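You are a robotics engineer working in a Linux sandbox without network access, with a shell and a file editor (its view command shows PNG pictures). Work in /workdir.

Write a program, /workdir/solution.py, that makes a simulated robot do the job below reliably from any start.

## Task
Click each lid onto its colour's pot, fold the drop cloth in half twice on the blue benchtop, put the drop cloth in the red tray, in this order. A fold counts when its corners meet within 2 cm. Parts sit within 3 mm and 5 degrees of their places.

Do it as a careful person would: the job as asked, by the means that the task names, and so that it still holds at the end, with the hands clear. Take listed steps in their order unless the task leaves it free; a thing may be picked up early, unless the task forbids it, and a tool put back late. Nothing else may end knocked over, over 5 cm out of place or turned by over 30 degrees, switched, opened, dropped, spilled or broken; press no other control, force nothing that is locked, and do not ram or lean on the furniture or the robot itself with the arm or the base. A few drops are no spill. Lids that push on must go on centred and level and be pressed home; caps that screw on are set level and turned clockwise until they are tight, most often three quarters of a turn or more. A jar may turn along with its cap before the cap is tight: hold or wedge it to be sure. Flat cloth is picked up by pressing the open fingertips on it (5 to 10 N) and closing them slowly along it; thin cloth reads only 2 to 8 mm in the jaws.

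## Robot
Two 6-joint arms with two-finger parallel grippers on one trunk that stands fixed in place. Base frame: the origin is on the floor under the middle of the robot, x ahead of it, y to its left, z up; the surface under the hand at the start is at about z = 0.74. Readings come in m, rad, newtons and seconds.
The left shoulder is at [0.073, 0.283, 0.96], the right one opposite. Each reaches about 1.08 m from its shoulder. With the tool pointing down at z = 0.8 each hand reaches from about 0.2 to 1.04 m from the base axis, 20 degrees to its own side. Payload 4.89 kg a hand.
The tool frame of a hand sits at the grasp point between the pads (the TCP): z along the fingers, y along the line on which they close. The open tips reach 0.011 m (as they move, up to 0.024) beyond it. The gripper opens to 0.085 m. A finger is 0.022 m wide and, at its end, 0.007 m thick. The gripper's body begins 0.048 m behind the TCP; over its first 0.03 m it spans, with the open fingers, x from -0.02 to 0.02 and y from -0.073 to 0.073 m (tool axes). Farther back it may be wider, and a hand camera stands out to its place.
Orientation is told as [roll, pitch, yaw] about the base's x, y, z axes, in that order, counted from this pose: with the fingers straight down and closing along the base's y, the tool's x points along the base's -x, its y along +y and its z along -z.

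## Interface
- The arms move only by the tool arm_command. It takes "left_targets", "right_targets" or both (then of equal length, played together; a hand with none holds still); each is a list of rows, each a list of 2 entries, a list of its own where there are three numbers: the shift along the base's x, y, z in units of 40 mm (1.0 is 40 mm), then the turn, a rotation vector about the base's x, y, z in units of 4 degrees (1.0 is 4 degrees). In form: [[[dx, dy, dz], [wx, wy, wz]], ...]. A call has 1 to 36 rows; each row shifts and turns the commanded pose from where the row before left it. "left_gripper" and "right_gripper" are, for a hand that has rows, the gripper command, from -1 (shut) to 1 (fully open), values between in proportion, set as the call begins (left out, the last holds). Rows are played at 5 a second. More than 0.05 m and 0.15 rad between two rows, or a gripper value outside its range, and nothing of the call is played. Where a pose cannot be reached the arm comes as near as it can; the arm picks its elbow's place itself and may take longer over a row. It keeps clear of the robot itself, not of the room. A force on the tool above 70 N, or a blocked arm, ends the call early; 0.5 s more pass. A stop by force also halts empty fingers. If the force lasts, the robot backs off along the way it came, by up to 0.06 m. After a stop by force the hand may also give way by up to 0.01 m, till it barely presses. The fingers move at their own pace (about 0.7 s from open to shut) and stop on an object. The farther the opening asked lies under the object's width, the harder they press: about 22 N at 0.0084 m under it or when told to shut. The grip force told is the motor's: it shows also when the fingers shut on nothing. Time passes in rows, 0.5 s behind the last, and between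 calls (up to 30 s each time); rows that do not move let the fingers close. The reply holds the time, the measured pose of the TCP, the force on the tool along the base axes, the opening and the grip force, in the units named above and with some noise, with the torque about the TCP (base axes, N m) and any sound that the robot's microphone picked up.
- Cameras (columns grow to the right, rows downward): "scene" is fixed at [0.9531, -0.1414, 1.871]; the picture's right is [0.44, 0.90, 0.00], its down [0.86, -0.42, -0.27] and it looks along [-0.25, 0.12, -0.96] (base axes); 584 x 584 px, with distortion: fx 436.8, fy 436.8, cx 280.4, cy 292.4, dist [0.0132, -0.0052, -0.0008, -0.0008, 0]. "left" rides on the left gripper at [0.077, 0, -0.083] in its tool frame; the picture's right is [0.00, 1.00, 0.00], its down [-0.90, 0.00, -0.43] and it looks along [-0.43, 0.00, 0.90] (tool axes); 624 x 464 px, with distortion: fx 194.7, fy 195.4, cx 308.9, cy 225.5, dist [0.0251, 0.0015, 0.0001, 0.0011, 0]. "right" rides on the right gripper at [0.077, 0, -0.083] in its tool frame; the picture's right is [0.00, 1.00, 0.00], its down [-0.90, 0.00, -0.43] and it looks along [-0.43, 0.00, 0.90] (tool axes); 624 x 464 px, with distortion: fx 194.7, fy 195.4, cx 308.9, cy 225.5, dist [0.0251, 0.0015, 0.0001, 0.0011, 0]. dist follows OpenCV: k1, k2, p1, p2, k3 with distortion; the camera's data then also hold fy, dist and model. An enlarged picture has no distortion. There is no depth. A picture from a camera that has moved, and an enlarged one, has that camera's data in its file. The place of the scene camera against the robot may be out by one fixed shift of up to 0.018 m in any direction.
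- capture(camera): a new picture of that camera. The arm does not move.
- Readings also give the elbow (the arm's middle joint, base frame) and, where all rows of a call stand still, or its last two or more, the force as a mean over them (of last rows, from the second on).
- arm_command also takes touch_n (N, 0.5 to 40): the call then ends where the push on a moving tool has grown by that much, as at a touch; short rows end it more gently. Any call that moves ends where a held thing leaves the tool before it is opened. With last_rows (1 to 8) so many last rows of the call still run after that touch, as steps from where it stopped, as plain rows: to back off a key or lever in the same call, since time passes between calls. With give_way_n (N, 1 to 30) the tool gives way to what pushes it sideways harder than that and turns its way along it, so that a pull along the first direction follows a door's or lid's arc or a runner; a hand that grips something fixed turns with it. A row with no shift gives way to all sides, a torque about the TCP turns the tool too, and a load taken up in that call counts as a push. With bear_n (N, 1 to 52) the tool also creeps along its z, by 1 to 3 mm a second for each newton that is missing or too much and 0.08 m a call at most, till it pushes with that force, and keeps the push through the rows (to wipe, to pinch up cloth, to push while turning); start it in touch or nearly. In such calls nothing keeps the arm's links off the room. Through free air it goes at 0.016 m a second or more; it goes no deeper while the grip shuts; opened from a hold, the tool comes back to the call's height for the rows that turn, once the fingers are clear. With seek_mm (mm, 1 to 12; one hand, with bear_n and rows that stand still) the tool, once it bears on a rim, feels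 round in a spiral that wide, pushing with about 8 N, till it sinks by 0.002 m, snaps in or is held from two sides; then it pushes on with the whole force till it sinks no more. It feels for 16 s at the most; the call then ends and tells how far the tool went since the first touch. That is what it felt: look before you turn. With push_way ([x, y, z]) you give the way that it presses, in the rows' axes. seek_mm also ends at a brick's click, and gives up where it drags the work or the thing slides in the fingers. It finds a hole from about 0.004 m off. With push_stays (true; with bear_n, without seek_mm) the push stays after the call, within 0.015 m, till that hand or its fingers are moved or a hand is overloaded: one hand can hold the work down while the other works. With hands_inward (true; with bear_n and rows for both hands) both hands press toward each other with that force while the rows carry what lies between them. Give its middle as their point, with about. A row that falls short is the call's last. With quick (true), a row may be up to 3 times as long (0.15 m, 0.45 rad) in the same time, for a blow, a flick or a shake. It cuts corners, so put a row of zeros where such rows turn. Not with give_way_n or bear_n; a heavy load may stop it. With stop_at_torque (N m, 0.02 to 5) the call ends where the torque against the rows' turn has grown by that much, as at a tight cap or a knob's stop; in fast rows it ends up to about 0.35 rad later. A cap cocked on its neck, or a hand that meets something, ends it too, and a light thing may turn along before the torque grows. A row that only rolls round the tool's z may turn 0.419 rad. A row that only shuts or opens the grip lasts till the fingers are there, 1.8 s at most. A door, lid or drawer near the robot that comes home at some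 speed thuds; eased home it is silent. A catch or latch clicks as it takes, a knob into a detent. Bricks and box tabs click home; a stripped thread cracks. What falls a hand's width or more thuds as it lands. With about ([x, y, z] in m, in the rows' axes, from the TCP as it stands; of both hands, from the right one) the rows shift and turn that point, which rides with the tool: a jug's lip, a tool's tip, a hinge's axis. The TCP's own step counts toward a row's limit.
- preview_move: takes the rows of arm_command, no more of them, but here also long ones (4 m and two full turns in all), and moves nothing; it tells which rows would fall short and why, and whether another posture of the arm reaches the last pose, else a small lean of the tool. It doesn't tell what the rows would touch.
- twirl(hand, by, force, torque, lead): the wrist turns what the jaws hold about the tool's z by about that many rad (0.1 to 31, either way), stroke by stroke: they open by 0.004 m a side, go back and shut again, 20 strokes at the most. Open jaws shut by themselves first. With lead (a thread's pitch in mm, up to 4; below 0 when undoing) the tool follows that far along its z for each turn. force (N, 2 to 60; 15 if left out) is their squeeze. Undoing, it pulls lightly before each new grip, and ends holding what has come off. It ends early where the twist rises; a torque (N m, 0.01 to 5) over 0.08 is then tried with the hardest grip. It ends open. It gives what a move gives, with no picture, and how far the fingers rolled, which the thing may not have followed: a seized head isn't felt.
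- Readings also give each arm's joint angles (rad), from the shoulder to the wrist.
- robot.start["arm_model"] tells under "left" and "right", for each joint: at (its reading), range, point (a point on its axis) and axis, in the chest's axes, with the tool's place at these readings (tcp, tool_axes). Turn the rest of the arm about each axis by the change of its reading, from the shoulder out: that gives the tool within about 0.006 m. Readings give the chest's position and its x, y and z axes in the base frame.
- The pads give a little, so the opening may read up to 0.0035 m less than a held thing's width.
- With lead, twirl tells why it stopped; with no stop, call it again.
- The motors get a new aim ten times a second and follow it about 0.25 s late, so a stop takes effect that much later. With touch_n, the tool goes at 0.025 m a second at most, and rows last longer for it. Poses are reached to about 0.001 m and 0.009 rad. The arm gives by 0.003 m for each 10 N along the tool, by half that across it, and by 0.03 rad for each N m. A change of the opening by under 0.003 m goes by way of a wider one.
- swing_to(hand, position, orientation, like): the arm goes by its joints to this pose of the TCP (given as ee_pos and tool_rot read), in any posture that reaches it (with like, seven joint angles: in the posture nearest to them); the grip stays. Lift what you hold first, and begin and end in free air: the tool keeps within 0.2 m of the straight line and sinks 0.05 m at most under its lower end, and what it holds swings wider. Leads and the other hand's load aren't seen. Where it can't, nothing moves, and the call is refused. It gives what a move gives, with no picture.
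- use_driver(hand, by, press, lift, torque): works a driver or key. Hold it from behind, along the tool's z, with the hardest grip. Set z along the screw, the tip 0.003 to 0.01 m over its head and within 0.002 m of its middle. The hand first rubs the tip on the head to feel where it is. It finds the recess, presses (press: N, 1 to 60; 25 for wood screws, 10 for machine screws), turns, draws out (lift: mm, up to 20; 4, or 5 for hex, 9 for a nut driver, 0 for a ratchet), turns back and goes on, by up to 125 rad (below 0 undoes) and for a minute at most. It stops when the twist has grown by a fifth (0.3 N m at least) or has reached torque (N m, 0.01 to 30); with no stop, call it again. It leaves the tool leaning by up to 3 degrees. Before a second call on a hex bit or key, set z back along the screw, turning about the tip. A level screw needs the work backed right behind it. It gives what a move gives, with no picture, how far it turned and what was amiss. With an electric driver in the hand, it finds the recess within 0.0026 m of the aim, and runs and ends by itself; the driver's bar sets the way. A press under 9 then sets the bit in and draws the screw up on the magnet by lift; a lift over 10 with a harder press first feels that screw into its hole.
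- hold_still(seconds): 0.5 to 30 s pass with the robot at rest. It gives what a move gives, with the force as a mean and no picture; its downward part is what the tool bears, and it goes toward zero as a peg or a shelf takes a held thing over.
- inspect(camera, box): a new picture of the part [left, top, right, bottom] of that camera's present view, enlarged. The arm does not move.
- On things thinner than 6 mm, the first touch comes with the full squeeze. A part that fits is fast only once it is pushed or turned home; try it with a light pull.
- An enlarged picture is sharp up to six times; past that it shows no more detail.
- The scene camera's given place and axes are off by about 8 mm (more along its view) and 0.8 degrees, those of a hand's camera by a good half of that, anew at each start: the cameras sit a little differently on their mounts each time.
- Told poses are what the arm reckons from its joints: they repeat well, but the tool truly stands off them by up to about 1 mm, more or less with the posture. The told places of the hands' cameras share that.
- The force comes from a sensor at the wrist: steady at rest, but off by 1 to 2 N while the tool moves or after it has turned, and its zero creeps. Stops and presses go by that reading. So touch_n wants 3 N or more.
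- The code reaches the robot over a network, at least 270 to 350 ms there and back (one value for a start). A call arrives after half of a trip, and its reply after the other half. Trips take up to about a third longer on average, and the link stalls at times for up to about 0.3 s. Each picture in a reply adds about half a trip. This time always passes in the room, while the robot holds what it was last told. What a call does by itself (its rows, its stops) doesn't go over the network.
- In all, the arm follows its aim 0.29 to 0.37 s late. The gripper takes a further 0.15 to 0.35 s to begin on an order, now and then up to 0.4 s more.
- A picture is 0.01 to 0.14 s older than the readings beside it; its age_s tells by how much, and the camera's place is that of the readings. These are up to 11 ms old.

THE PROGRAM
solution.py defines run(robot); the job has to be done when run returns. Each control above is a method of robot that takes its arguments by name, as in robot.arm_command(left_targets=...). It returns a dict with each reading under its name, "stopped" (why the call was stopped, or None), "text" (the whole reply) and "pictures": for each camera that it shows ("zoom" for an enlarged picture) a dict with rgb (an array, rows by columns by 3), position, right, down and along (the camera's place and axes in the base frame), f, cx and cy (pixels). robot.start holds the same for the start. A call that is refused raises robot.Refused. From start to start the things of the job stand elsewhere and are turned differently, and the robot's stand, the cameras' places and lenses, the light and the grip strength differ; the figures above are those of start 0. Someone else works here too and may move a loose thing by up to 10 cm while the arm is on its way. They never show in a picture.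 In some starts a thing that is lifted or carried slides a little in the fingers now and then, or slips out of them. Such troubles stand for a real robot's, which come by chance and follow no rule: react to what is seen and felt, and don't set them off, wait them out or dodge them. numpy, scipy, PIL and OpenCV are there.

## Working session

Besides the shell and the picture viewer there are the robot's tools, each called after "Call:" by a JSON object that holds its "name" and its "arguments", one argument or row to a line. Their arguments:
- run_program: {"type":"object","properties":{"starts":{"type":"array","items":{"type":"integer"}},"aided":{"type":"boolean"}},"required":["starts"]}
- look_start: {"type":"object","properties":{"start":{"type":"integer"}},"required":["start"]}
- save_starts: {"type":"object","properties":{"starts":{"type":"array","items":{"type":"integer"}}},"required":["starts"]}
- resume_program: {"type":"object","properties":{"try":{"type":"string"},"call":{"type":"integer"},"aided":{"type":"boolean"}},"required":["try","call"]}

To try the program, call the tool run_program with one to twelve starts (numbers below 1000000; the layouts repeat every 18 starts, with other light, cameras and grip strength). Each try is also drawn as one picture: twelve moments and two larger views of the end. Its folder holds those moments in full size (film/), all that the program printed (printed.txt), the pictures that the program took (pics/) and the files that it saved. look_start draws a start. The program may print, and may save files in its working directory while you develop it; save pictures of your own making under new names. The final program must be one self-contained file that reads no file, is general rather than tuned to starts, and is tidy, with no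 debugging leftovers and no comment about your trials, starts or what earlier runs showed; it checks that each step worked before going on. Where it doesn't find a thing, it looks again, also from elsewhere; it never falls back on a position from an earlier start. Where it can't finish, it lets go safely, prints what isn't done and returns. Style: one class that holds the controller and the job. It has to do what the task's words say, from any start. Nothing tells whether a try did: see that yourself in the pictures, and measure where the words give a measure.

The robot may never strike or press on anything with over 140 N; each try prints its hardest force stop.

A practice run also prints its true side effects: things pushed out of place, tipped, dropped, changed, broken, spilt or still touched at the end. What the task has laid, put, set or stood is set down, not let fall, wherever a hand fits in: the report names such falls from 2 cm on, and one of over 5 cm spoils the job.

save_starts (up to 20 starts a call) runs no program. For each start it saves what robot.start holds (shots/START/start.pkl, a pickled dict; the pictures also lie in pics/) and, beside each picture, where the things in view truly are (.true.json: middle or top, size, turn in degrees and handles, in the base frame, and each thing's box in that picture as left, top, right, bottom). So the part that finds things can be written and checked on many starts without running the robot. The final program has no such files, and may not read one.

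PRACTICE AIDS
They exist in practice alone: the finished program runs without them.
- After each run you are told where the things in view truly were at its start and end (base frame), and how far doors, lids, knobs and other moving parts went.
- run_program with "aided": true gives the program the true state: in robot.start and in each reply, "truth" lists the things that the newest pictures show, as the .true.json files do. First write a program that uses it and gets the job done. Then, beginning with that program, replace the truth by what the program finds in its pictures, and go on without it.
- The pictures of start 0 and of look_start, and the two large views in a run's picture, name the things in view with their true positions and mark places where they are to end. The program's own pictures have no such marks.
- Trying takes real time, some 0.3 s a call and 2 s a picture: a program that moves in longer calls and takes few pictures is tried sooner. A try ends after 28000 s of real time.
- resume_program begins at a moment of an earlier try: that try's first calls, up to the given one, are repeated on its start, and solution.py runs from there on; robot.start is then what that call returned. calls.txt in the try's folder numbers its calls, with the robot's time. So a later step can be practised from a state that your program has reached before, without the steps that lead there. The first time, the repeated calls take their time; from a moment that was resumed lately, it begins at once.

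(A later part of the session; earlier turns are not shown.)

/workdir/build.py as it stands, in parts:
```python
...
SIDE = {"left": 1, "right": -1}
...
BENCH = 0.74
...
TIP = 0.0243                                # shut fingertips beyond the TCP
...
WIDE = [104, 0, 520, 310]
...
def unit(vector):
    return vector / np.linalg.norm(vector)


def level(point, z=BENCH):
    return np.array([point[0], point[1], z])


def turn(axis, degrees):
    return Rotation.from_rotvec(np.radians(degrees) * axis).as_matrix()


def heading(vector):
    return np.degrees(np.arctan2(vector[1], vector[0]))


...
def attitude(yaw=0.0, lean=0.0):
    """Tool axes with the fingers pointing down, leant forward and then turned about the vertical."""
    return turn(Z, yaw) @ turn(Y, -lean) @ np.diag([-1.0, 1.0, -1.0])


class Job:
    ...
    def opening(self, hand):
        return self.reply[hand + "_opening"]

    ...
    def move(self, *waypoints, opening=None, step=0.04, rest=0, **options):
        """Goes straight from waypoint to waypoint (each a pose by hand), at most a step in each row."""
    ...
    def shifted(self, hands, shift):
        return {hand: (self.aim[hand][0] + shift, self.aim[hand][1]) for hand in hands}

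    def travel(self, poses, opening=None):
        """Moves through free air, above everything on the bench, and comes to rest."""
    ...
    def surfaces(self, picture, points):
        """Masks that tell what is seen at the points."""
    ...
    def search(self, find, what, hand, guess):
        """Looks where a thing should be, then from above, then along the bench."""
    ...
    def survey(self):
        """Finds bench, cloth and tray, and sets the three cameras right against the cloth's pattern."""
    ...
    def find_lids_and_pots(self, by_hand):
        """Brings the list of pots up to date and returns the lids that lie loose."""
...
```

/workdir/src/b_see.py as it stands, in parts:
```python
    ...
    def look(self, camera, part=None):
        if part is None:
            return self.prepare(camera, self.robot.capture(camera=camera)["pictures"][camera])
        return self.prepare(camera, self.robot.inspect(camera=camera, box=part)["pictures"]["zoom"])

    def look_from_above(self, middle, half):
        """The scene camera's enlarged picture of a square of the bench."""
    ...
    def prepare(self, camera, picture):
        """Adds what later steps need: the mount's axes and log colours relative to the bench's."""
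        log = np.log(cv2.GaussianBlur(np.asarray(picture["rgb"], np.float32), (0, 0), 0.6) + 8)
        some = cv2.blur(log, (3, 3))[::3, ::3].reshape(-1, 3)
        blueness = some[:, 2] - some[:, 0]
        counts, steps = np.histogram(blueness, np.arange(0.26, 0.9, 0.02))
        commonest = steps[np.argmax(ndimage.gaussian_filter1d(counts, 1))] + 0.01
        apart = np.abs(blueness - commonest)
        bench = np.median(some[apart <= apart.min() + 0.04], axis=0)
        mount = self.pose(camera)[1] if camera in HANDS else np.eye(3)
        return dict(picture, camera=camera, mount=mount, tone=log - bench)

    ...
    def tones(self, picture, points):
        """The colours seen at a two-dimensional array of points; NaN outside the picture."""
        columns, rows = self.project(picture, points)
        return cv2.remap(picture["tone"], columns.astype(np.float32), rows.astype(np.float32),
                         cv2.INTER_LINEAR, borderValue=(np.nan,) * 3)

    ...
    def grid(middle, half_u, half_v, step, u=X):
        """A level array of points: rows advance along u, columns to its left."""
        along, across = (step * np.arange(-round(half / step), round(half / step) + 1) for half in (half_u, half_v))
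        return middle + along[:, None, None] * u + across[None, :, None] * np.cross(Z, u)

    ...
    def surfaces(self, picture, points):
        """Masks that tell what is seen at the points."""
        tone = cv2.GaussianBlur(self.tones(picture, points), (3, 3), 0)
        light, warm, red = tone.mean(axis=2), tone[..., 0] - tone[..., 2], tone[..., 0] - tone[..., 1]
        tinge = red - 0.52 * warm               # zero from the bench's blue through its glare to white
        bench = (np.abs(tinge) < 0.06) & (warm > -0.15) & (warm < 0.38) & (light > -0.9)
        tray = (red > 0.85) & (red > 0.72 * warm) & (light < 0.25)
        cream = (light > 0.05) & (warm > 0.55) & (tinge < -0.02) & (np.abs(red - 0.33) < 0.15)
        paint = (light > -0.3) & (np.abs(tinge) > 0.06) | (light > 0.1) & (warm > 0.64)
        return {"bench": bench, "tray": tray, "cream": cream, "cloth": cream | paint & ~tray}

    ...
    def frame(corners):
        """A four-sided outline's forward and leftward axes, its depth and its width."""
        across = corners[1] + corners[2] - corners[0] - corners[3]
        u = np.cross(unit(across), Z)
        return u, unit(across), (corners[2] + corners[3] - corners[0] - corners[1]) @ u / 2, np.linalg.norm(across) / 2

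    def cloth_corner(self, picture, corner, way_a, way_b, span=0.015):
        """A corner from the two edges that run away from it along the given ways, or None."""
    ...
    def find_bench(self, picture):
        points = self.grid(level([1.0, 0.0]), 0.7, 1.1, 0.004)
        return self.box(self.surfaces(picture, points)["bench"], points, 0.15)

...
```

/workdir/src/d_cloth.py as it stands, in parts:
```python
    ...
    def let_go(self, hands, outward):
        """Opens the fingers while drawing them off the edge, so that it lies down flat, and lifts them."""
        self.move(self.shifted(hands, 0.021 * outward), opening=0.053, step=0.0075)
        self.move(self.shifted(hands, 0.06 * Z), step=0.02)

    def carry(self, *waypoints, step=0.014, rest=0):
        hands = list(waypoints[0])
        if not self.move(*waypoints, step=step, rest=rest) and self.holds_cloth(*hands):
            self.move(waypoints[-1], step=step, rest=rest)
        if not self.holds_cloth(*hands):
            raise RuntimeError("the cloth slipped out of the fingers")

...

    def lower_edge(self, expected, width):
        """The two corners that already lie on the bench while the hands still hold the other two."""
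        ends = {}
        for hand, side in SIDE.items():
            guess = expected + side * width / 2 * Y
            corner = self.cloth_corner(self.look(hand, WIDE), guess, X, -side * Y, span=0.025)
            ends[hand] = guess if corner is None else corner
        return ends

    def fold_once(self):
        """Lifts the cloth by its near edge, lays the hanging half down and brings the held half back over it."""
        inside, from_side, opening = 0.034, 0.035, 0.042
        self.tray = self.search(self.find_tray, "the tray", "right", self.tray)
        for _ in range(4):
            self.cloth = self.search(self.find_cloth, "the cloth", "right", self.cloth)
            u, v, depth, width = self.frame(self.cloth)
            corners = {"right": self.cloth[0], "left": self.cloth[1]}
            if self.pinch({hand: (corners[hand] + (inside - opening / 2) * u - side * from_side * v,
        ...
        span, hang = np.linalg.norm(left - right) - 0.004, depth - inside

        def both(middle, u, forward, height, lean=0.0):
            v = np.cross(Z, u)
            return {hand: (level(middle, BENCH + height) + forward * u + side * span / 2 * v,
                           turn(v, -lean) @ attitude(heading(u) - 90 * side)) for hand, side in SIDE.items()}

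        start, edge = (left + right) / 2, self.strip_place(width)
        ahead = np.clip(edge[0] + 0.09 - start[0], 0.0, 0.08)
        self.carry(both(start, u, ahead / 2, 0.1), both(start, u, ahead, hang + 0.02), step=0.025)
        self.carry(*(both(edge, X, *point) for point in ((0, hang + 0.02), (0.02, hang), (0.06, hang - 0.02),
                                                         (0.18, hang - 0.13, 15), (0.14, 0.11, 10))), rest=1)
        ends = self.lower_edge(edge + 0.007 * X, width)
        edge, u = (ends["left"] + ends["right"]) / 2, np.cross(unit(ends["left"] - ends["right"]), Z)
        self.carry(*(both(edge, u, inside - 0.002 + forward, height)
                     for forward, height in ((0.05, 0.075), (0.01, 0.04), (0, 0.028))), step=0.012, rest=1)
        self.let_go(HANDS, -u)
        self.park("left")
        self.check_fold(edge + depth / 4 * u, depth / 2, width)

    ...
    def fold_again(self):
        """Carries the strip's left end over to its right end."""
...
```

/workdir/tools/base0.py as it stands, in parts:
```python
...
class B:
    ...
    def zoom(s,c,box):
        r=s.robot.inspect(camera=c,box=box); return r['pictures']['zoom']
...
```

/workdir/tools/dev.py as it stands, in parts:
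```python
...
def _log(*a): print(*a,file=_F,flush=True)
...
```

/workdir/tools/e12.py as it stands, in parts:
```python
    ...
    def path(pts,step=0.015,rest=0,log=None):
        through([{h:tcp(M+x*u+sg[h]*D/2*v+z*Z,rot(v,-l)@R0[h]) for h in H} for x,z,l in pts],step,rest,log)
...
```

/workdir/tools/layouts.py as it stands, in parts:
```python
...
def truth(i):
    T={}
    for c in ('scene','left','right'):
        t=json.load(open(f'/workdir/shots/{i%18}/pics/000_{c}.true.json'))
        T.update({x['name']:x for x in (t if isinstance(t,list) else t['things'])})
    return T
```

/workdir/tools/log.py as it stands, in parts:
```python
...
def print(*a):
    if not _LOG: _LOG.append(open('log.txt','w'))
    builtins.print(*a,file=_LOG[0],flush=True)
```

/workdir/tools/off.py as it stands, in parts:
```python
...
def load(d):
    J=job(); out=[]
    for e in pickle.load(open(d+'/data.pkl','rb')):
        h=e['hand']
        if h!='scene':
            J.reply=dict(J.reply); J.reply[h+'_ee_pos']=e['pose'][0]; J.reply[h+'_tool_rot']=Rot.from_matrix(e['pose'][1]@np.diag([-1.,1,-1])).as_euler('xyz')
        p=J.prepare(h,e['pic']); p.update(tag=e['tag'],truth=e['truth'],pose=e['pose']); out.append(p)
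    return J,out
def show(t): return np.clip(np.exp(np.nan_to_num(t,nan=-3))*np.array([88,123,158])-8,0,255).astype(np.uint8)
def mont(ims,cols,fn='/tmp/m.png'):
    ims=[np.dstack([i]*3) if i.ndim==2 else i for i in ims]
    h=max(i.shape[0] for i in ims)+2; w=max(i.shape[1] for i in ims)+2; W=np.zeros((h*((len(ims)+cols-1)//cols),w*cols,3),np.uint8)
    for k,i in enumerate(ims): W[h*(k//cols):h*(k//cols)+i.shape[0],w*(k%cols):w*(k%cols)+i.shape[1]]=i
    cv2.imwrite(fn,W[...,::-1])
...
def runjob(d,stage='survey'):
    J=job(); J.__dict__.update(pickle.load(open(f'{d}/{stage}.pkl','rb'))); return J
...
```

```bash
cd /workdir && python3 - <<'E'
s=open('src/b_see.py').read()
s=s.replace("counts, steps = np.histogram(blueness, np.arange(0.26, 0.9, 0.02))","counts, steps = np.histogram(blueness, np.arange(0, 0.75, 0.02), weights=np.exp(8 * blueness.clip(0, 0.3)))")
open('src/b_see.py','w').write(s)
E
cat > /tmp/a.py <<'E'
from tools.off import *
seen=set(); A={k:[] for k in('cream','tray','floor','bench')}; J=job()
for d in sorted(glob.glob('runs/0*')+glob.glob('shots/*')):
    s=d.split('start')[-1].split('/')[-1]
    if s in seen or not os.path.exists(d+'/pics/000_scene.png'): continue
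    seen.add(s); T=truth(int(s)); xb=T['blue benchtop']['top'][0]-.35
    for c in('scene','left','right'):
        p=pic(J,f'{d}/pics/000_{c}.png',c)
        def f(t): t=t.reshape(-1,3); t=t[np.isfinite(t[:,0])]; w=t[:,0]-t[:,2]; r=t[:,0]-t[:,1]; return np.c_[t.mean(1),w,r,r-.52*w]
        x=f(J.tones(p,J.grid(S.level(T['drop cloth']['centre']),.12,.17,.004))); x=x[(x[:,0]>0)&(x[:,1]>.35)]
        if len(x)>500: A['cream'].append(np.r_[np.median(x,0),int(s)])
        x=f(J.tones(p,J.grid(S.level(T['cloth tray']['top']),.09,.07,.004))); x=x[x[:,2]>.6]
        if len(x)>300: A['tray'].append(np.r_[np.median(x,0),int(s)])
        x=f(J.tones(p,J.grid(S.level([xb-.04,0]),.01,.5,.004))); x=x[x[:,1]>.4]
        if len(x)>100: A['floor'].append(np.r_[np.percentile(x[:,0],90),np.median(x,0)[1:],int(s)])
        if c=='scene':
            b=J.find_bench(p); A['bench'].append([np.nan]*5 if b is None else [b[0,0]-xb,b[1,0]-xb,b[0,1],b[1,1],int(s)])
for k,v in A.items(): v=np.array(v); print(k,len(v)); print(np.percentile(v[:,:4],[0,5,50,95,100],axis=0)); print(v[v[:,:4].argmin(0),4],v[v[:,:4].argmax(0),4])
E
./py /tmp/a.py
```

```text
cream 150
[[ 0.2184  0.4064  0.1657 -0.0785]
 [ 0.2905  0.5319  0.2242 -0.0684]
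 [ 0.3969  0.6955  0.3068 -0.0575]
 [ 0.4932  0.7306  0.3275 -0.0475]
 [ 0.5381  0.7578  0.3355 -0.034 ]]
[15.  7.  7. 49.] [ 7. 15. 15.  7.]
tray 117
[[-0.5585  1.1903  0.9688  0.3511]
 [-0.5126  1.3463  1.1118  0.4135]
 [-0.4043  1.588   1.304   0.4757]
 [-0.2229  1.6716  1.3744  0.5085]
 [-0.1076  1.686   1.3956  0.518 ]]
[ 17. 216. 216. 216.] [216.   7.   7.   7.]
floor 150
[[-0.5486  0.5275  0.2745 -0.0046]
 [-0.3757  0.5803  0.2984 -0.0027]
 [-0.2181  0.6039  0.3167  0.0034]
 [-0.1046  0.6237  0.3287  0.0108]
 [ 0.0137  0.6337  0.3358  0.0124]]
[  7. 190. 190.   6.] [ 15. 220. 220.   3.]
bench 50
[[-0.189  -0.2112 -0.892   0.5257]
 [-0.1458 -0.1685 -0.8679  0.5385]
 [-0.0164 -0.0212 -0.744   0.6621]
 [ 0.012   0.0088 -0.6477  0.7576]
 [ 0.0197  0.019  -0.6395  0.9001]]
[ 91. 188. 220.  15.] [  6. 109.   7. 188.]
```

```bash
cd /workdir && cat >> /tmp/a.py <<'E'
v=np.array(A['cream']); print(np.c_[v,np.arange(150)%3][np.argsort(v[:,1])[:14]])
ims=[]
for d,c in (('shots/7','scene'),('runs/008_start91','scene'),('runs/018_start188','scene')):
    p=pic(J,f'{d}/pics/000_{c}.png',c); g=J.grid(S.level([1.0,0.0]),.7,1.1,.004); M=J.surfaces(p,g)
    ims+=[show(J.tones(p,g))[:280],np.dstack([M['cream'],M['tray'],M['bench']]).astype(np.uint8)[:280]*255]
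mont(ims,2)
E
./py /tmp/a.py | tail -14
```

```text
[[  0.3272   0.4064   0.1657  -0.034    7.       1.    ]
 [  0.2886   0.4767   0.2051  -0.0413 109.       1.    ]
 [  0.2725   0.4854   0.1677  -0.0785  49.       2.    ]
 [  0.4065   0.5166   0.2182  -0.0661 209.       2.    ]
 [  0.3493   0.5182   0.2004  -0.0567 192.       2.    ]
 [  0.4623   0.5196   0.2102  -0.0694   7.       2.    ]
 [  0.4404   0.5201   0.2142  -0.0569   1.       1.    ]
 [  0.4243   0.5203   0.2245  -0.0632 209.       1.    ]
 [  0.4309   0.5459   0.2288  -0.0604   0.       1.    ]
 [  0.4124   0.5513   0.2362  -0.0514 208.       1.    ]
 [  0.4228   0.5539   0.2322  -0.0682 202.       1.    ]
 [  0.4167   0.557    0.2305  -0.0644 192.       1.    ]
 [  0.3846   0.5601   0.2359  -0.0619 187.       1.    ]
 [  0.3517   0.5658   0.2518  -0.042   31.       2.    ]]
```

View /tmp/m.png

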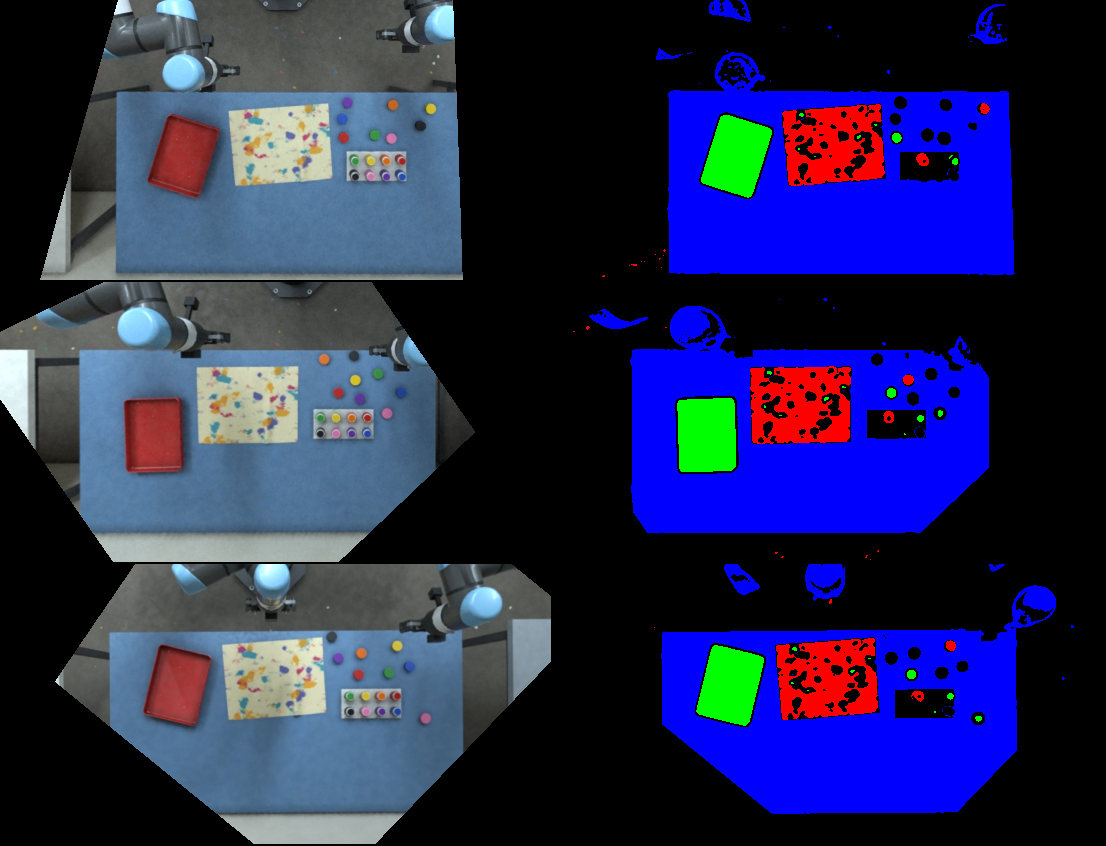

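```bash
cd /workdir && cat > /tmp/a.py <<'E'
from tools.off import *
seen=set(); A=[]; J=job()
for d in sorted(glob.glob('runs/0*')+glob.glob('shots/*')):
    s=d.split('start')[-1].split('/')[-1]
    if s in seen or not os.path.exists(d+'/pics/000_scene.png'): continue
    seen.add(s); T=truth(int(s))
    for c in('scene','left','right'):
        p=pic(J,f'{d}/pics/000_{c}.png',c); g=J.grid(S.level(T['drop cloth']['centre']),.12,.17,.004)
        t=J.tones(p,g).reshape(-1,3); raw=J.tones(dict(p,tone=p['rgb'].astype(np.float32)),g).reshape(-1,3)
        k=(t.mean(1)>0)&(t[:,0]-t[:,2]>.35); A.append(np.r_[np.median(raw[k],0),np.median(t[k],0)])
A=np.array(A); A=A[np.argsort(A[:,0])]
for a in np.array_split(A,15): print(a[:,:3].mean(0).round(),(a[:,3]-a[:,5]).mean().round(3),(a[:,3]-a[:,4]).mean().round(3),(a[:,4]-a[:,5]).mean().round(3))
np.save('/tmp/cream.npy',A)
E
./py /tmp/a.py
```

```text
[177. 157. 123.] 0.742 0.341 0.401
[192. 173. 135.] 0.722 0.336 0.386
[200. 174. 135.] 0.719 0.332 0.387
[206. 183. 144.] 0.718 0.336 0.382
[211. 185. 144.] 0.709 0.331 0.378
[214. 190. 149.] 0.705 0.325 0.38
[218. 194. 152.] 0.7 0.323 0.377
[220. 198. 154.] 0.683 0.313 0.371
[224. 198. 153.] 0.672 0.304 0.368
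[229. 205. 160.] 0.693 0.318 0.375
[234. 212. 170.] 0.68 0.31 0.37
[239. 217. 171.] 0.663 0.302 0.361
[245. 222. 176.] 0.665 0.305 0.361
[253. 231. 180.] 0.642 0.282 0.36
[254. 246. 198.] 0.553 0.223 0.329
```

```bash
cd /workdir && python3 - <<'E'
s=open('src/b_see.py').read()
s=s.replace("(warm > 0.55) & (tinge < -0.02) & (np.abs(red - 0.33) < 0.15)","(warm > 0.47) & (tinge < -0.02) & (np.abs(red - 0.31) < 0.17)")
open('src/b_see.py','w').write(s)
s=open('src/d_cloth.py').read()
a=s.index("    def lower_edge"); b=s.index("    def fold_once")
s=s[:a]+'''    def lower_edge(self, expected, width):
        """The two corners that already lie on the bench, if the edge between them lies straight."""
        left, right = (self.cloth_corner(self.look(hand, WIDE), expected + side * width / 2 * Y, X, -side * Y, span=0.025)
                       for hand, side in SIDE.items())
        if left is None or right is None or abs(np.linalg.norm(left - right) - width) > 0.012:
            return None
        return left, right

'''+s[b:]
a=s.index("        ahead = np.clip(edge[0]"); b=s.index("        self.carry(*(both(edge, u, inside - 0.002")
s=s[:a]+'''        self.carry(both(start, u, 0.02, 0.1), both(start, u, 0.02, hang + 0.02), step=0.025)
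        for _ in range(3):
            self.carry(*(both(edge, X, *point) for point in ((-0.11, hang + 0.02), (-0.11, hang - 0.04), (0.08, hang - 0.04),
                                                             (0.18, hang - 0.13, 15), (0.14, 0.11, 10))), rest=1)
            ends = self.lower_edge(edge, width)
            if ends is not None:
                break
            self.carry(both(edge, X, 0.06, hang + 0.02))
        else:
            raise RuntimeError("the cloth's lower half would not lie flat")
        edge, u = np.mean(ends, axis=0), np.cross(unit(ends[0] - ends[1]), Z)
'''+s[b:]
open('src/d_cloth.py','w').write(s)
E
cat > tools/x1.py <<'E'

def _variant():
    import fcntl
    with open('/workdir/tools/queue.json','r+') as f:
        fcntl.flock(f,fcntl.LOCK_EX)
        q=json.load(f); v=q.pop(0); f.seek(0); f.truncate(); json.dump(q,f)
    _log('VARIANT',v); return v
def _corners(J,cam='right'):
    J.robot.capture(camera=cam); return np.array(_T['drop cloth']['own_corners'])
def _gaps(J,tag,u,v,c=None):
    c=_corners(J) if c is None else c
    _log('GAP',tag,[(1000*np.array([u,v,Z])@(c[i]-c[2])).round().astype(int).tolist() for i in(1,0,3)],'max',round(1000*max(np.linalg.norm(a-b) for a in c for b in c)),'top',_T['drop cloth']['top_z'])
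def _spine(J,hand,inside,out,tilt,force,steps,share):
    u,v,depth,width=J.frame(J.cloth); inward=-v; m=(J.cloth[1]+J.cloth[2])/2; opening=inside+out
    upright=attitude(heading(u)); axes=turn(np.cross(inward,Z),tilt)@upright; place=m+(inside-opening/2)*inward
    short = TIP - np.interp(opening, (0.021, 0.042, 0.051, 0.064), (0.0245, 0.0225, 0.021, 0.0182))
    over=lambda h:{hand:(level(place,BENCH+h-short),axes)}
    J.travel(over(0.045),opening); J.move(over(0.045),rest=2); drift=J.reply[hand+'_force'][2]
    J.move(over(0.003),step=0.01,rest=1); press={'bear_n':max(1,force+drift),'push_way':[0,0,-1]}
    J.move(J.shifted([hand],0),rest=1,**press)
    for k in range(1,steps+1):
        J.move(J.shifted([hand],share*(opening-0.004)/2/steps*inward),opening=max(0.0005,opening*(1-k/steps)),rest=1,**press)
    J.move({hand:(J.aim[hand][0]+0.012*Z,axes)},opening=0.0,step=0.005,rest=1)
    return level(J.aim[hand][0]),upright
def _tests(J,V):
    hand='right'; c=np.array(_T['drop cloth']['own_corners']) if _T else None
    u,v,depth,width=J.frame(J.cloth); _gaps(J,'before',u,v,c)
    for k,t in enumerate(V['tests']):
        u,v,depth,width=J.frame(J.cloth); P,R=_spine(J,hand,*t); inside=t[0]; hang=width-inside
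        _gaps(J,'pinched %s op %s'%(t,J.opening(hand)),u,v)
        J.carry({hand:(P-0.04*v+0.09*Z,R)},{hand:(P-0.09*v+(hang+0.05)*Z,R)},rest=2); _gaps(J,'hanging',u,v)
        if k==0: J.look_from_above(P-0.09*v,0.2)
        J.carry(*({hand:(P-f*v+h*Z,R)} for f,h in((hang,hang+0.05),(hang,hang+0.02),(hang-0.06,hang-0.02),(0.01,0.04),(0,0.025))),rest=1)
        J.let_go([hand],v)
        J.cloth=J.search(J.find_cloth,'the cloth',hand,J.cloth); _gaps(J,'laid',u,v,np.array(_T['drop cloth']['own_corners']))
def _main(J):
    V=_variant()
    if 'state' in V: J.__dict__.update(pickle.load(open(V['state'],'rb'))); J.robot.start=pickle.load(open('/workdir/shots/0/start.pkl','rb')); J.look_from_above=lambda *a:J.look('scene')
    else:
        J.survey(); J.find_lids_and_pots(False)
        for p in J.pots: p['closed']=True
        J.fold_once(); J.fold_again()
    _tests(J,V)
E
python3 - <<'E'
import json
A=[0.04,0.012,3,8,1,0]; B=[0.04,0.012,3,8,3,1]; C=[0.04,0.012,0,8,3,1]; D=[0.03,0.012,3,8,2,1]; E=[0.03,0.012,3,6,1,0]; F=[0.05,0.012,3,8,3,1]
json.dump([{'tests':t} for t in ([A,B,D],[B,C,E],[C,D,F],[D,E,A],[E,F,B],[F,A,C])],open('/workdir/tools/queue.json','w'))
E
./mk tools/dev.py tools/x1.py
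```

```text
848 solution.py
```

Call:
{"name": "run_program", "arguments": {
  "starts": [1,2,6,9,16,228],
  "aided": true
}}

```text
start 1: the program ran to its end; ended at 243 s after 123 calls; force stops 0; side effects: none; picture: runs/022_start1/film.png
truly, at the start (base frame, m): red pot lid middle [0.741, 0.264, 0.746], turned 4.0 degrees; orange pot lid middle [0.611, 0.209, 0.746], turned -29.0 degrees; yellow pot lid middle [0.692, 0.331, 0.746], turned -31.0 degrees; green pot lid middle [0.667, 0.42, 0.746], turned -95.0 degrees; blue pot lid middle [0.74, 0.511, 0.746], turned -67.0 degrees; purple pot lid middle [0.765, 0.349, 0.746], turned -170.0 degrees; pink pot lid middle [0.822, 0.455, 0.746], turned 171.0 degrees; black pot lid middle [0.596, 0.325, 0.746], turned -121.0 degrees; drop cloth middle [0.79, -0.09, 0.741], its own corners [[0.638, 0.107, 0.741], [0.643, -0.29, 0.741], [0.94, -0.283, 0.741], [0.935, 0.105, 0.741]], 100% lying open; blue benchtop top [0.935, -0.05, 0.74], turned 0.0 degrees; cloth tray top [0.901, -0.447, 0.744], turned -88.0 degrees; paint pot set middle [0.865, 0.285, 0.758], turned -90.0 degrees; red tray middle [0.901, -0.447, 0.755], turned -88.0 degrees
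truly, at the end (base frame, m): red pot lid middle [0.741, 0.264, 0.746], turned 4.0 degrees; orange pot lid middle [0.611, 0.209, 0.746], turned -29.0 degrees; yellow pot lid middle [0.692, 0.331, 0.746], turned -31.0 degrees; green pot lid middle [0.667, 0.42, 0.746], turned -95.0 degrees; blue pot lid middle [0.74, 0.511, 0.746], turned -67.0 degrees; purple pot lid middle [0.765, 0.349, 0.746], turned -170.0 degrees; pink pot lid middle [0.822, 0.455, 0.746], turned 171.0 degrees; black pot lid middle [0.596, 0.325, 0.746], turned -121.0 degrees; drop cloth middle [0.718, -0.154, 0.75], its own corners [[0.67, -0.251, 0.743], [0.644, -0.255, 0.741], [0.652, -0.209, 0.741], [0.663, -0.238, 0.746]], 25% lying open; blue benchtop top [0.935, -0.05, 0.74], turned 0.0 degrees; cloth tray top [0.901, -0.447, 0.744], turned -88.0 degrees

start 2: the program ran to its end; ended at 244 s after 119 calls; force stops 0; side effects: none; picture: runs/022_start2/film.png
truly, at the start (base frame, m): red pot lid middle [0.639, 0.242, 0.746], turned -157.0 degrees; orange pot lid middle [0.628, 0.095, 0.746], turned -38.0 degrees; yellow pot lid middle [0.73, 0.422, 0.746], turned 99.0 degrees; green pot lid middle [0.717, 0.207, 0.746], turned -4.0 degrees; blue pot lid middle [0.673, 0.307, 0.746], turned 178.0 degrees; purple pot lid middle [0.757, 0.108, 0.746], turned 43.0 degrees; pink pot lid middle [0.751, 0.289, 0.746], turned -94.0 degrees; black pot lid middle [0.608, 0.177, 0.746], turned 8.0 degrees; drop cloth middle [0.8, -0.178, 0.741], its own corners [[0.637, 0.01, 0.741], [0.665, -0.386, 0.741], [0.961, -0.362, 0.741], [0.934, 0.024, 0.741]], 100% lying open; blue benchtop top [0.935, -0.15, 0.74], turned 0.0 degrees; cloth tray top [0.89, -0.566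, 0.744], turned -109.0 degrees; paint pot set middle [0.865, 0.185, 0.758], turned -90.0 degrees
truly, at the end (base frame, m): red pot lid middle [0.639, 0.242, 0.746], turned -157.0 degrees; orange pot lid middle [0.628, 0.095, 0.746], turned -38.0 degrees; yellow pot lid middle [0.73, 0.422, 0.746], turned 99.0 degrees; green pot lid middle [0.717, 0.207, 0.746], turned -4.0 degrees; blue pot lid middle [0.673, 0.307, 0.746], turned 178.0 degrees; purple pot lid middle [0.757, 0.108, 0.746], turned 43.0 degrees; pink pot lid middle [0.751, 0.289, 0.746], turned -94.0 degrees; black pot lid middle [0.608, 0.177, 0.746], turned 8.0 degrees; drop cloth middle [0.715, -0.168, 0.745], its own corners [[0.671, -0.284, 0.747], [0.66, -0.28, 0.741], [0.651, -0.252, 0.741], [0.665, -0.271, 0.749]], 27% lying open; blue benchtop top [0.935, -0.15, 0.74], turned 0.0 degrees; cloth tray top [0.89, -0.566, 0.744], turned -109.0 degrees

start 6: the program ran to its end; ended at 252 s after 125 calls; force stops 0; side effects: none; picture: runs/022_start6/film.png
truly, at the start (base frame, m): red pot lid middle [0.958, 0.501, 0.746], turned -121.0 degrees; orange pot lid middle [0.794, 0.367, 0.746], turned 89.0 degrees; yellow pot lid middle [0.735, 0.36, 0.746], turned 92.0 degrees; green pot lid middle [0.788, 0.285, 0.746], turned -145.0 degrees; blue pot lid middle [0.789, 0.167, 0.746], turned 76.0 degrees; purple pot lid middle [0.708, 0.227, 0.746], turned -22.0 degrees; pink pot lid middle [0.785, 0.428, 0.746], turned -6.0 degrees; black pot lid middle [0.662, 0.347, 0.746], turned 48.0 degrees; drop cloth middle [0.903, -0.096, 0.741], its own corners [[0.735, 0.087, 0.741], [0.773, -0.308, 0.741], [1.069, -0.276, 0.741], [1.031, 0.11, 0.741]], 100%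 lying open; blue benchtop top [0.985, -0.05, 0.74], turned 0.0 degrees; cloth tray top [0.873, -0.472, 0.744], turned -88.0 degrees; paint pot set middle [0.915, 0.285, 0.758], turned -90.0 degrees
truly, at the end (base frame, m): red pot lid middle [0.958, 0.501, 0.746], turned -121.0 degrees; orange pot lid middle [0.794, 0.367, 0.746], turned 89.0 degrees; yellow pot lid middle [0.735, 0.36, 0.746], turned 92.0 degrees; green pot lid middle [0.788, 0.285, 0.746], turned -145.0 degrees; blue pot lid middle [0.789, 0.167, 0.746], turned 76.0 degrees; purple pot lid middle [0.708, 0.227, 0.746], turned -22.0 degrees; pink pot lid middle [0.785, 0.428, 0.746], turned -6.0 degrees; black pot lid middle [0.662, 0.347, 0.746], turned 48.0 degrees; drop cloth middle [0.779, -0.136, 0.744], its own corners [[0.728, -0.246, 0.749], [0.707, -0.237, 0.744], [0.707, -0.229, 0.741], [0.73, -0.229, 0.752]], 28% lying open; blue benchtop top [0.985, -0.05, 0.74], turned 0.0 degrees; cloth tray top [0.873, -0.472, 0.744], turned -88.0 degrees; red tray middle [0.873, -0.472, 0.755], turned -88.0 degrees

start 9: the program ran to its end; ended at 250 s after 123 calls; force stops 0; side effects: none; picture: runs/022_start9/film.png
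truly, at the start (base frame, m): red pot lid middle [0.739, 0.282, 0.746], turned 44.0 degrees; orange pot lid middle [0.662, 0.086, 0.746], turned -109.0 degrees; yellow pot lid middle [0.607, 0.192, 0.746], turned 15.0 degrees; green pot lid middle [0.834, 0.391, 0.746], turned 146.0 degrees; blue pot lid middle [0.638, 0.279, 0.746], turned -44.0 degrees; purple pot lid middle [0.764, 0.169, 0.746], turned 1.0 degrees; pink pot lid middle [0.751, 0.443, 0.746], turned 40.0 degrees; black pot lid middle [0.751, 0.08, 0.746], turned -91.0 degrees; drop cloth middle [0.82, -0.191, 0.741], its own corners [[0.651, -0.009, 0.741], [0.692, -0.404, 0.741], [0.987, -0.37, 0.741], [0.947, 0.016, 0.741]], 100% lying open; blue benchtop top [0.935, -0.15, 0.74], turned 0.0 degrees; cloth tray top [0.876, -0.541, 0.744], turned -86.0 degrees; paint pot set middle [0.865, 0.185, 0.758], turned -90.0 degrees
truly, at the end (base frame, m): red pot lid middle [0.739, 0.282, 0.746], turned 44.0 degrees; orange pot lid middle [0.662, 0.086, 0.746], turned -109.0 degrees; yellow pot lid middle [0.607, 0.192, 0.746], turned 15.0 degrees; green pot lid middle [0.834, 0.391, 0.746], turned 146.0 degrees; blue pot lid middle [0.638, 0.279, 0.746], turned -44.0 degrees; purple pot lid middle [0.764, 0.169, 0.746], turned 1.0 degrees; pink pot lid middle [0.751, 0.443, 0.746], turned 40.0 degrees; black pot lid middle [0.751, 0.08, 0.746], turned -91.0 degrees; drop cloth middle [0.735, -0.209, 0.744], its own corners [[0.701, -0.326, 0.748], [0.678, -0.32, 0.744], [0.678, -0.31, 0.741], [0.699, -0.312, 0.751]], 28% lying open; blue benchtop top [0.935, -0.15, 0.74], turned 0.0 degrees; cloth tray top [0.876, -0.541, 0.744], turned -86.0 degrees

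start 16: the program ran to its end; ended at 129 s after 58 calls; force stops 0; side effects: drop cloth is still touched; picture: runs/022_start16/film.png
truly, at the start (base frame, m): red pot lid middle [0.755, 0.17, 0.746], turned 15.0 degrees; orange pot lid middle [0.613, 0.212, 0.746], turned -37.0 degrees; yellow pot lid middle [0.673, 0.071, 0.746], turned -12.0 degrees; green pot lid middle [0.853, 0.376, 0.746], turned 32.0 degrees; blue pot lid middle [0.65, 0.139, 0.746], turned -169.0 degrees; purple pot lid middle [0.747, 0.067, 0.746], turned 25.0 degrees; pink pot lid middle [0.677, 0.398, 0.746], turned 114.0 degrees; black pot lid middle [0.771, 0.346, 0.746], turned 65.0 degrees; drop cloth middle [0.784, -0.201, 0.741], its own corners [[0.62, -0.014, 0.741], [0.65, -0.41, 0.741], [0.946, -0.384, 0.741], [0.917, 0.002, 0.741]], 100% lying open; blue benchtop top [0.935, -0.15, 0.74], turned 0.0 degrees; cloth tray top [0.762, -0.546, 0.744], turned -91.0 degrees; red tray middle [0.762, -0.546, 0.755], turned -91.0 degrees; paint pot set middle [0.865, 0.185, 0.758], turned -90.0 degrees
truly, at the end (base frame, m): red pot lid middle [0.755, 0.17, 0.746], turned 15.0 degrees; orange pot lid middle [0.613, 0.212, 0.746], turned -37.0 degrees; yellow pot lid middle [0.673, 0.071, 0.746], turned -12.0 degrees; green pot lid middle [0.853, 0.376, 0.746], turned 32.0 degrees; blue pot lid middle [0.65, 0.139, 0.746], turned -169.0 degrees; purple pot lid middle [0.747, 0.067, 0.746], turned 25.0 degrees; pink pot lid middle [0.677, 0.398, 0.746], turned 114.0 degrees; black pot lid middle [0.771, 0.346, 0.746], turned 65.0 degrees; drop cloth middle [0.689, -0.151, 0.902], its own corners [[0.682, 0.043, 1.028], [0.679, -0.34, 1.026], [0.691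, -0.349, 0.759], [0.674, 0.044, 0.76]], 10% lying open; blue benchtop top [0.935, -0.15, 0.74], turned 0.0 degrees; cloth tray top [0.762, -0.546, 0.744], turned -91.0 degrees; paint pot set middle [0.865, 0.185, 0.758], turned -90.0 degrees; red tray middle [0.762, -0.546, 0.755], turned -91.0 degrees
crashed

start 228: the program ran to its end; ended at 268 s after 134 calls; force stops 0; side effects: none; picture: runs/022_start228/film.png
truly, at the start (base frame, m): red pot lid middle [0.695, 0.322, 0.746], turned -108.0 degrees; orange pot lid middle [0.636, 0.142, 0.746], turned -159.0 degrees; yellow pot lid middle [0.665, 0.409, 0.746], turned -71.0 degrees; green pot lid middle [0.711, 0.251, 0.746], turned -22.0 degrees; blue pot lid middle [0.634, 0.214, 0.746], turned 66.0 degrees; purple pot lid middle [0.71, 0.105, 0.746], turned -48.0 degrees; pink pot lid middle [0.93, 0.445, 0.746], turned 13.0 degrees; black pot lid middle [0.63, 0.28, 0.746], turned -4.0 degrees; drop cloth middle [0.764, -0.133, 0.741], its own corners [[0.592, 0.047, 0.741], [0.639, -0.348, 0.741], [0.934, -0.309, 0.741], [0.887, 0.076, 0.741]], 100% lying open; blue benchtop top [0.935, -0.1, 0.74], turned 0.0 degrees; cloth tray top [0.875, -0.538, 0.744], turned -99.0 degrees; paint pot set middle [0.865, 0.235, 0.758], turned -90.0 degrees
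truly, at the end (base frame, m): red pot lid middle [0.695, 0.322, 0.746], turned -108.0 degrees; orange pot lid middle [0.636, 0.142, 0.746], turned -159.0 degrees; yellow pot lid middle [0.665, 0.409, 0.746], turned -71.0 degrees; green pot lid middle [0.711, 0.251, 0.746], turned -22.0 degrees; blue pot lid middle [0.634, 0.214, 0.746], turned 66.0 degrees; purple pot lid middle [0.709, 0.12, 0.746], turned -51.0 degrees; pink pot lid middle [0.93, 0.445, 0.746], turned 13.0 degrees; black pot lid middle [0.63, 0.28, 0.746], turned -4.0 degrees; drop cloth middle [0.732, -0.183, 0.745], its own corners [[0.678, -0.293, 0.748], [0.669, -0.286, 0.742], [0.675, -0.279, 0.741], [0.67, -0.276, 0.753]], 26% lying open; blue benchtop top [0.935, -0.1, 0.74], turned 0.0 degrees; cloth tray top [0.875, -0.538, 0.744], turned -99.0 degrees
```

```bash
cd /workdir && for s in 1 2 6 9 16 228; do echo == $s; sed -n '/=> strip_place/,$p' runs/022_start$s/log.txt | grep -E "GAP|=> (bare|strip|lower|fold)|Error|inspect left" | cut -c1-200; done; tail -30 runs/022_start16/log.txt | cut -c1-250
```

```text
== 1
=> strip_place [0.6412, -0.0592, 0.74] 
46 inspect left CLOTH [[772, 133, 109], [773, -248, 109], [645, -257, 1], [647, 140, 1]] top 0.865
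=> lower_edge [[0.6452, 0.1376, 0.74], [0.6422, -0.2581, 0.74]] 
=> fold_once None call 54 00:24:41
=> bare_share 1.0 
=> fold_again None call 72 00:26:13
GAP before [[-3, 1, 2], [5, -1, 9], [7, 2, 11]] max 13 top 0.758
GAP pinched [0.04, 0.012, 0, 8, 3, 1] op 0.0073 [[-3, 1, 2], [4, -2, 8], [6, 3, 10]] max 12 top 0.771
GAP hanging [[-10, -18, 4], [5, -61, 23], [7, -61, 37]] max 72 top 0.971
GAP laid [[-27, -52, 0], [2, -64, 0], [-2, -55, 6]] max 64 top 0.781
GAP pinched [0.03, 0.012, 3, 8, 2, 1] op 0.0036 [[-29, -56, 0], [0, -68, 0], [-3, -57, 4]] max 68 top 0.779
GAP hanging [[-17, -36, 11], [22, -50, 4], [20, -55, 20]] max 62 top 0.979
GAP laid [[-3, -10, -1], [37, -19, 7], [35, -7, 7]] max 42 top 0.762
GAP pinched [0.05, 0.012, 3, 8, 3, 1] op 0.0039 [[-2, -10, 0], [39, -17, 8], [36, -3, 8]] max 43 top 0.779
GAP hanging [[-25, -29, 11], [-5, -48, 21], [-12, -51, 40]] max 66 top 0.976
GAP laid [[-7, -46, 0], [19, -41, 2], [12, -29, 5]] max 47 top 0.786
== 2
=> strip_place [0.636, -0.1437, 0.74] 
46 inspect left CLOTH [[766, 48, 108], [768, -333, 109], [645, -341, 1], [643, 55, 1]] top 0.865
=> lower_edge [[0.639, 0.0569, 0.74], [0.639, -0.3413, 0.74]] 
=> fold_once None call 54 00:24:37
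=> bare_share 1.0 
=> fold_again None call 72 00:26:07
GAP before [[-9, 5, 0], [-6, -9, 6], [-6, -4, 10]] max 16 top 0.761
GAP pinched [0.03, 0.012, 3, 8, 2, 1] op 0.0052 [[-9, 5, 0], [-7, -9, 6], [-6, -4, 10]] max 15 top 0.772
GAP hanging [[1, -24, -3], [10, -47, -1], [7, -49, 10]] max 50 top 0.983
GAP laid [[5, -21, 0], [8, -28, 6], [4, -20, 9]] max 29 top 0.761
GAP pinched [0.03, 0.012, 3, 6, 1, 0] op 0.0028 [[4, -20, 1], [7, -25, 7], [4, -8, 9]] max 27 top 0.772
GAP hanging [[-1, -29, -11], [9, -44, -12], [0, -48, 10]] max 49 top 0.985
GAP laid [[6, -30, 1], [15, -35, 6], [6, -18, 9]] max 39 top 0.759
GAP pinched [0.04, 0.012, 3, 8, 1, 0] op 0.0032 [[7, -30, 1], [15, -33, 7], [8, -16, 10]] max 37 top 0.774
GAP hanging [[7, -7, -21], [19, -23, -22], [17, -26, -5]] max 37 top 0.986
GAP laid [[6, -29, 0], [17, -34, 6], [12, -20, 8]] max 38 top 0.763
== 6
=> strip_place [0.6936, -0.0819, 0.74] 
49 inspect left CLOTH [[823, 107, 109], [827, -274, 110], [694, -280, 1], [699, 117, 1]] top 0.865
=> lower_edge [[0.6966, 0.1163, 0.74], [0.6926, -0.2801, 0.74]] 
=> fold_once None call 57 00:24:44
=> bare_share 1.0 
=> fold_again None call 75 00:26:08
GAP before [[-3, 1, 2], [-3, 0, 8], [1, 4, 12]] max 13 top 0.759
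GAP pinched [0.04, 0.012, 3, 8, 3, 1] op 0.0033 [[-4, 1, 1], [-4, 0, 8], [0, 6, 12]] max 13 top 0.773
GAP hanging [[-9, -10, 18], [-12, -28, 23], [-9, -37, 34]] max 51 top 0.971
GAP laid [[-3, -10, 3], [-8, -11, 6], [-4, -5, 11]] max 15 top 0.769
GAP pinched [0.04, 0.012, 0, 8, 3, 1] op 0.0033 [[-2, -10, 3], [-7, -11, 6], [-4, -4, 11]] max 14 top 0.778
GAP hanging [[-7, -4, -1], [-8, -29, 0], [-16, -29, 20]] max 39 top 0.974
GAP laid [[-2, -10, 2], [1, -18, 7], [-7, 1, 13]] max 21 top 0.767
GAP pinched [0.03, 0.012, 3, 6, 1, 0] op 0.003 [[-3, -9, 2], [1, -16, 8], [-5, 4, 13]] max 21 top 0.779
GAP hanging [[-2, -3, -3], [13, -28, -5], [16, -27, 13]] max 34 top 0.985
GAP laid [[0, -8, 3], [22, -16, 8], [23, 1, 11]] max 28 top 0.763
== 9
=> strip_place [0.64, -0.1519, 0.74] 
48 inspect left CLOTH [[773, 43, 110], [772, -341, 109], [644, -349, 1], [646, 47, 1]] top 0.865
=> lower_edge [[0.642, 0.0485, 0.74], [0.64, -0.3513, 0.74]] 
=> fold_once None call 56 00:24:42
=> bare_share 1.0 
=> fold_again None call 74 00:26:07
GAP before [[-6, 2, 1], [-3, -3, 9], [3, 0, 13]] max 15 top 0.761
GAP pinched [0.04, 0.012, 3, 8, 1, 0] op 0.0032 [[-6, 2, 1], [-2, -2, 10], [1, 8, 13]] max 15 top 0.781
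GAP hanging [[-14, -14, 3], [-9, -39, 3], [-12, -43, 20]] max 49 top 0.969
GAP laid [[-8, -5, 2], [6, -18, 8], [4, -5, 11]] max 21 top 0.761
GAP pinched [0.04, 0.012, 3, 8, 3, 1] op 0.0032 [[-8, -4, 2], [5, -17, 7], [5, -4, 11]] max 20 top 0.78
GAP hanging [[-12, -8, -3], [-5, -29, -4], [-14, -34, 15]] max 40 top 0.987
GAP laid [[-9, -3, 1], [1, -19, 5], [-2, -5, 11]] max 20 top 0.764
GAP pinched [0.03, 0.012, 3, 8, 2, 1] op 0.0032 [[-9, -2, 2], [-1, -18, 6], [-3, -5, 11]] max 19 top 0.773
GAP hanging [[-8, -11, -7], [6, -39, -9], [6, -41, 9]] max 43 top 0.987
GAP laid [[-1, -10, 3], [20, -19, 7], [20, -5, 10]] max 29 top 0.76
== 16
=> strip_place [0.6292, -0.1528, 0.74] 
46 inspect left CLOTH [[762, 43, 109], [760, -339, 109], [641, -348, 1], [642, 48, 1]] top 0.865
=> lower_edge None 
51 inspect left CLOTH [[763, 43, 109], [761, -339, 108], [641, -349, 1], [643, 48, 1]] top 0.865
=> lower_edge None 
56 inspect left CLOTH [[762, 42, 110], [759, -340, 109], [639, -348, 1], [643, 48, 1]] top 0.866
=> lower_edge None 
    raise RuntimeError("the cloth's lower half would not lie flat")
RuntimeError: the cloth's lower half would not lie flat
== 228
=> strip_place [0.64, -0.1266, 0.74] 
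46 inspect left CLOTH [[774, 67, 111], [772, -319, 110], [645, -325, 1], [645, 71, 1]] top 0.866
=> lower_edge [[0.641, 0.0715, 0.74], [0.641, -0.3268, 0.74]] 
=> fold_once None call 54 00:24:40
=> bare_share 1.0 
=> fold_again None call 84 00:26:39
GAP before [[-3, -1, 1], [-1, -3, 7], [4, 1, 14]] max 15 top 0.76
GAP pinched [0.05, 0.012, 3, 8, 3, 1] op 0.0037 [[-3, -1, 1], [-1, -3, 7], [4, 0, 13]] max 14 top 0.779
GAP hanging [[1, -13, 18], [-18, -29, 31], [-7, -29, 34]] max 47 top 0.972
GAP laid [[1, -17, 2], [-22, -12, 2], [-9, -12, 15]] max 25 top 0.771
GAP pinched [0.04, 0.012, 3, 8, 1, 0] op 0.0041 [[0, -14, 3], [-22, -8, 1], [-11, -4, 14]] max 23 top 0.779
GAP hanging [[-1, -10, -4], [-8, -25, -2], [-4, -29, 13]] max 32 top 0.979
GAP laid [[1, -13, 2], [-3, -17, 6], [-4, -4, 12]] max 18 top 0.768
GAP pinched [0.04, 0.012, 0, 8, 3, 1] op 0.0037 [[0, -13, 2], [-5, -16, 6], [-5, -3, 12]] max 18 top 0.778
GAP hanging [[-4, 2, -3], [0, -16, -4], [-8, -18, 17]] max 28 top 0.982
GAP laid [[-6, -7, 1], [2, -14, 7], [-5, 3, 12]] max 19 top 0.767
46 inspect left CLOTH [[762, 43, 109], [760, -339, 109], [641, -348, 1], [642, 48, 1]] top 0.865
47 inspect right CLOTH [[762, 43, 109], [760, -339, 109], [641, -348, 1], [642, 48, 1]] top 0.865
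=> lower_edge None 
48 97.0  l n14 [0.6898, 0.0103, 1.0497] F[3.3, 5.1, 0.7] op 0.0023 r n14 [0.6898, -0.3144, 1.0498] F[-2.3, 0.0, -1.7] op 0.0023 
49 105.2  l n36 [0.7478, 0.0108, 0.9539] F[2.9, 5.7, 0.8] op 0.0023 r n36 [0.7478, -0.3148, 0.9538] F[-2.3, -0.2, -1.5] op 0.0023 
50 108.3  l n11 [0.7661, 0.0103, 0.8736] F[3.2, 5.4, 1.4] op 0.0023 r n11 [0.766, -0.3146, 0.8738] F[-2.8, 0.2, -1.1] op 0.0023 
51 inspect left CLOTH [[763, 43, 109], [761, -339, 108], [641, -349, 1], [643, 48, 1]] top 0.865
52 inspect right CLOTH [[763, 43, 109], [761, -339, 108], [641, -349, 1], [643, 48, 1]] top 0.865
=> lower_edge None 
53 113.0  l n14 [0.6907, 0.0106, 1.0493] F[3.2, 5.3, 0.6] op 0.0023 r n14 [0.6905, -0.3151, 1.0504] F[-2.3, -0.1, -1.7] op 0.0023 
54 121.1  l n36 [0.7467, 0.0093, 0.9553] F[2.8, 4.7, 1.5] op 0.0023 r n36 [0.7482, -0.3144, 0.9535] F[-3.0, -0.2, -1.1] op 0.0023 
55 124.3  l n11 [0.7645, 0.0093, 0.8745] F[3.3, 5.1, 1.3] op 0.0023 r n11 [0.7649, -0.3155, 0.8746] F[-2.4, 0.7, -0.9] op 0.0023 
56 inspect left CLOTH [[762, 42, 110], [759, -340, 109], [639, -348, 1], [643, 48, 1]] top 0.866
57 inspect right CLOTH [[762, 42, 110], [759, -340, 109], [639, -348, 1], [643, 48, 1]] top 0.866
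=> lower_edge None 
58 129.0  l n14 [0.6895, 0.0095, 1.0504] F[3.1, 5.4, 0.8] op 0.0023 r n14 [0.6896, -0.3155, 1.0502] F[-2.4, 0.4, -1.9] op 0.0023 
Traceback (most recent call last):
  File "solution.py", line 802, in run
    try: _main(J)
         ~~~~~^^^
  File "solution.py", line 847, in _main
    J.fold_once(); J.fold_again()
    ~~~~~~~~~~~^^
  File "solution.py", line 789, in g
    out=f(self,*a,**k); note=''
  File "solution.py", line 632, in fold_once
    raise RuntimeError("the cloth's lower half would not lie flat")
RuntimeError: the cloth's lower half would not lie flat

END 00:26:17
```

```bash
cd /workdir && cat > /tmp/a.py <<'E'
from tools.off import *
d='runs/022_start16'; J=runjob(d,'survey'); ims=[]
fs=sorted(glob.glob(d+'/pics/*zoom.png'))[-2:]
for f,cam,mid,s in zip(fs,('left','right'),([.629,.046,.7415],[.629,-.351,.7415]),(1,-1)):
    p=pic(J,f,cam); g=J.grid(np.array(mid),.1,.1,.001); M=J.surfaces(p,g); print(J.cloth_corner(p,np.array(mid),S.X,-s*S.Y,.025))
    ims+=[cv2.resize(p['rgb'],None,fx=.43,fy=.43),show(J.tones(p,g)),np.dstack([M['cream'],M['cloth'],M['bench']]).astype(np.uint8)*255]
mont(ims,3); print(J.bench)
E
./py /tmp/a.py; grep "find_cloth" runs/022_start16/log.txt
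```

```text
None
[ 0.635  -0.351   0.7415]
[[ 0.5714 -0.7686  0.74  ]
 [ 0.5509  0.5557  0.74  ]
 [ 1.2858  0.5671  0.74  ]
 [ 1.3063 -0.7572  0.74  ]]
=> find_cloth [[0.6491, -0.4145], [0.6182, -0.0161], [0.9193, 0.0019], [0.9515, -0.3883]] 
=> find_cloth [[0.6501, -0.4107], [0.6166, -0.0152], [0.9157, 0.0064], [0.9507, -0.3819]] 
=> find_cloth [[0.6526, -0.4131], [0.6174, -0.0158], [0.917, 0.0059], [0.9516, -0.3844]] 
```

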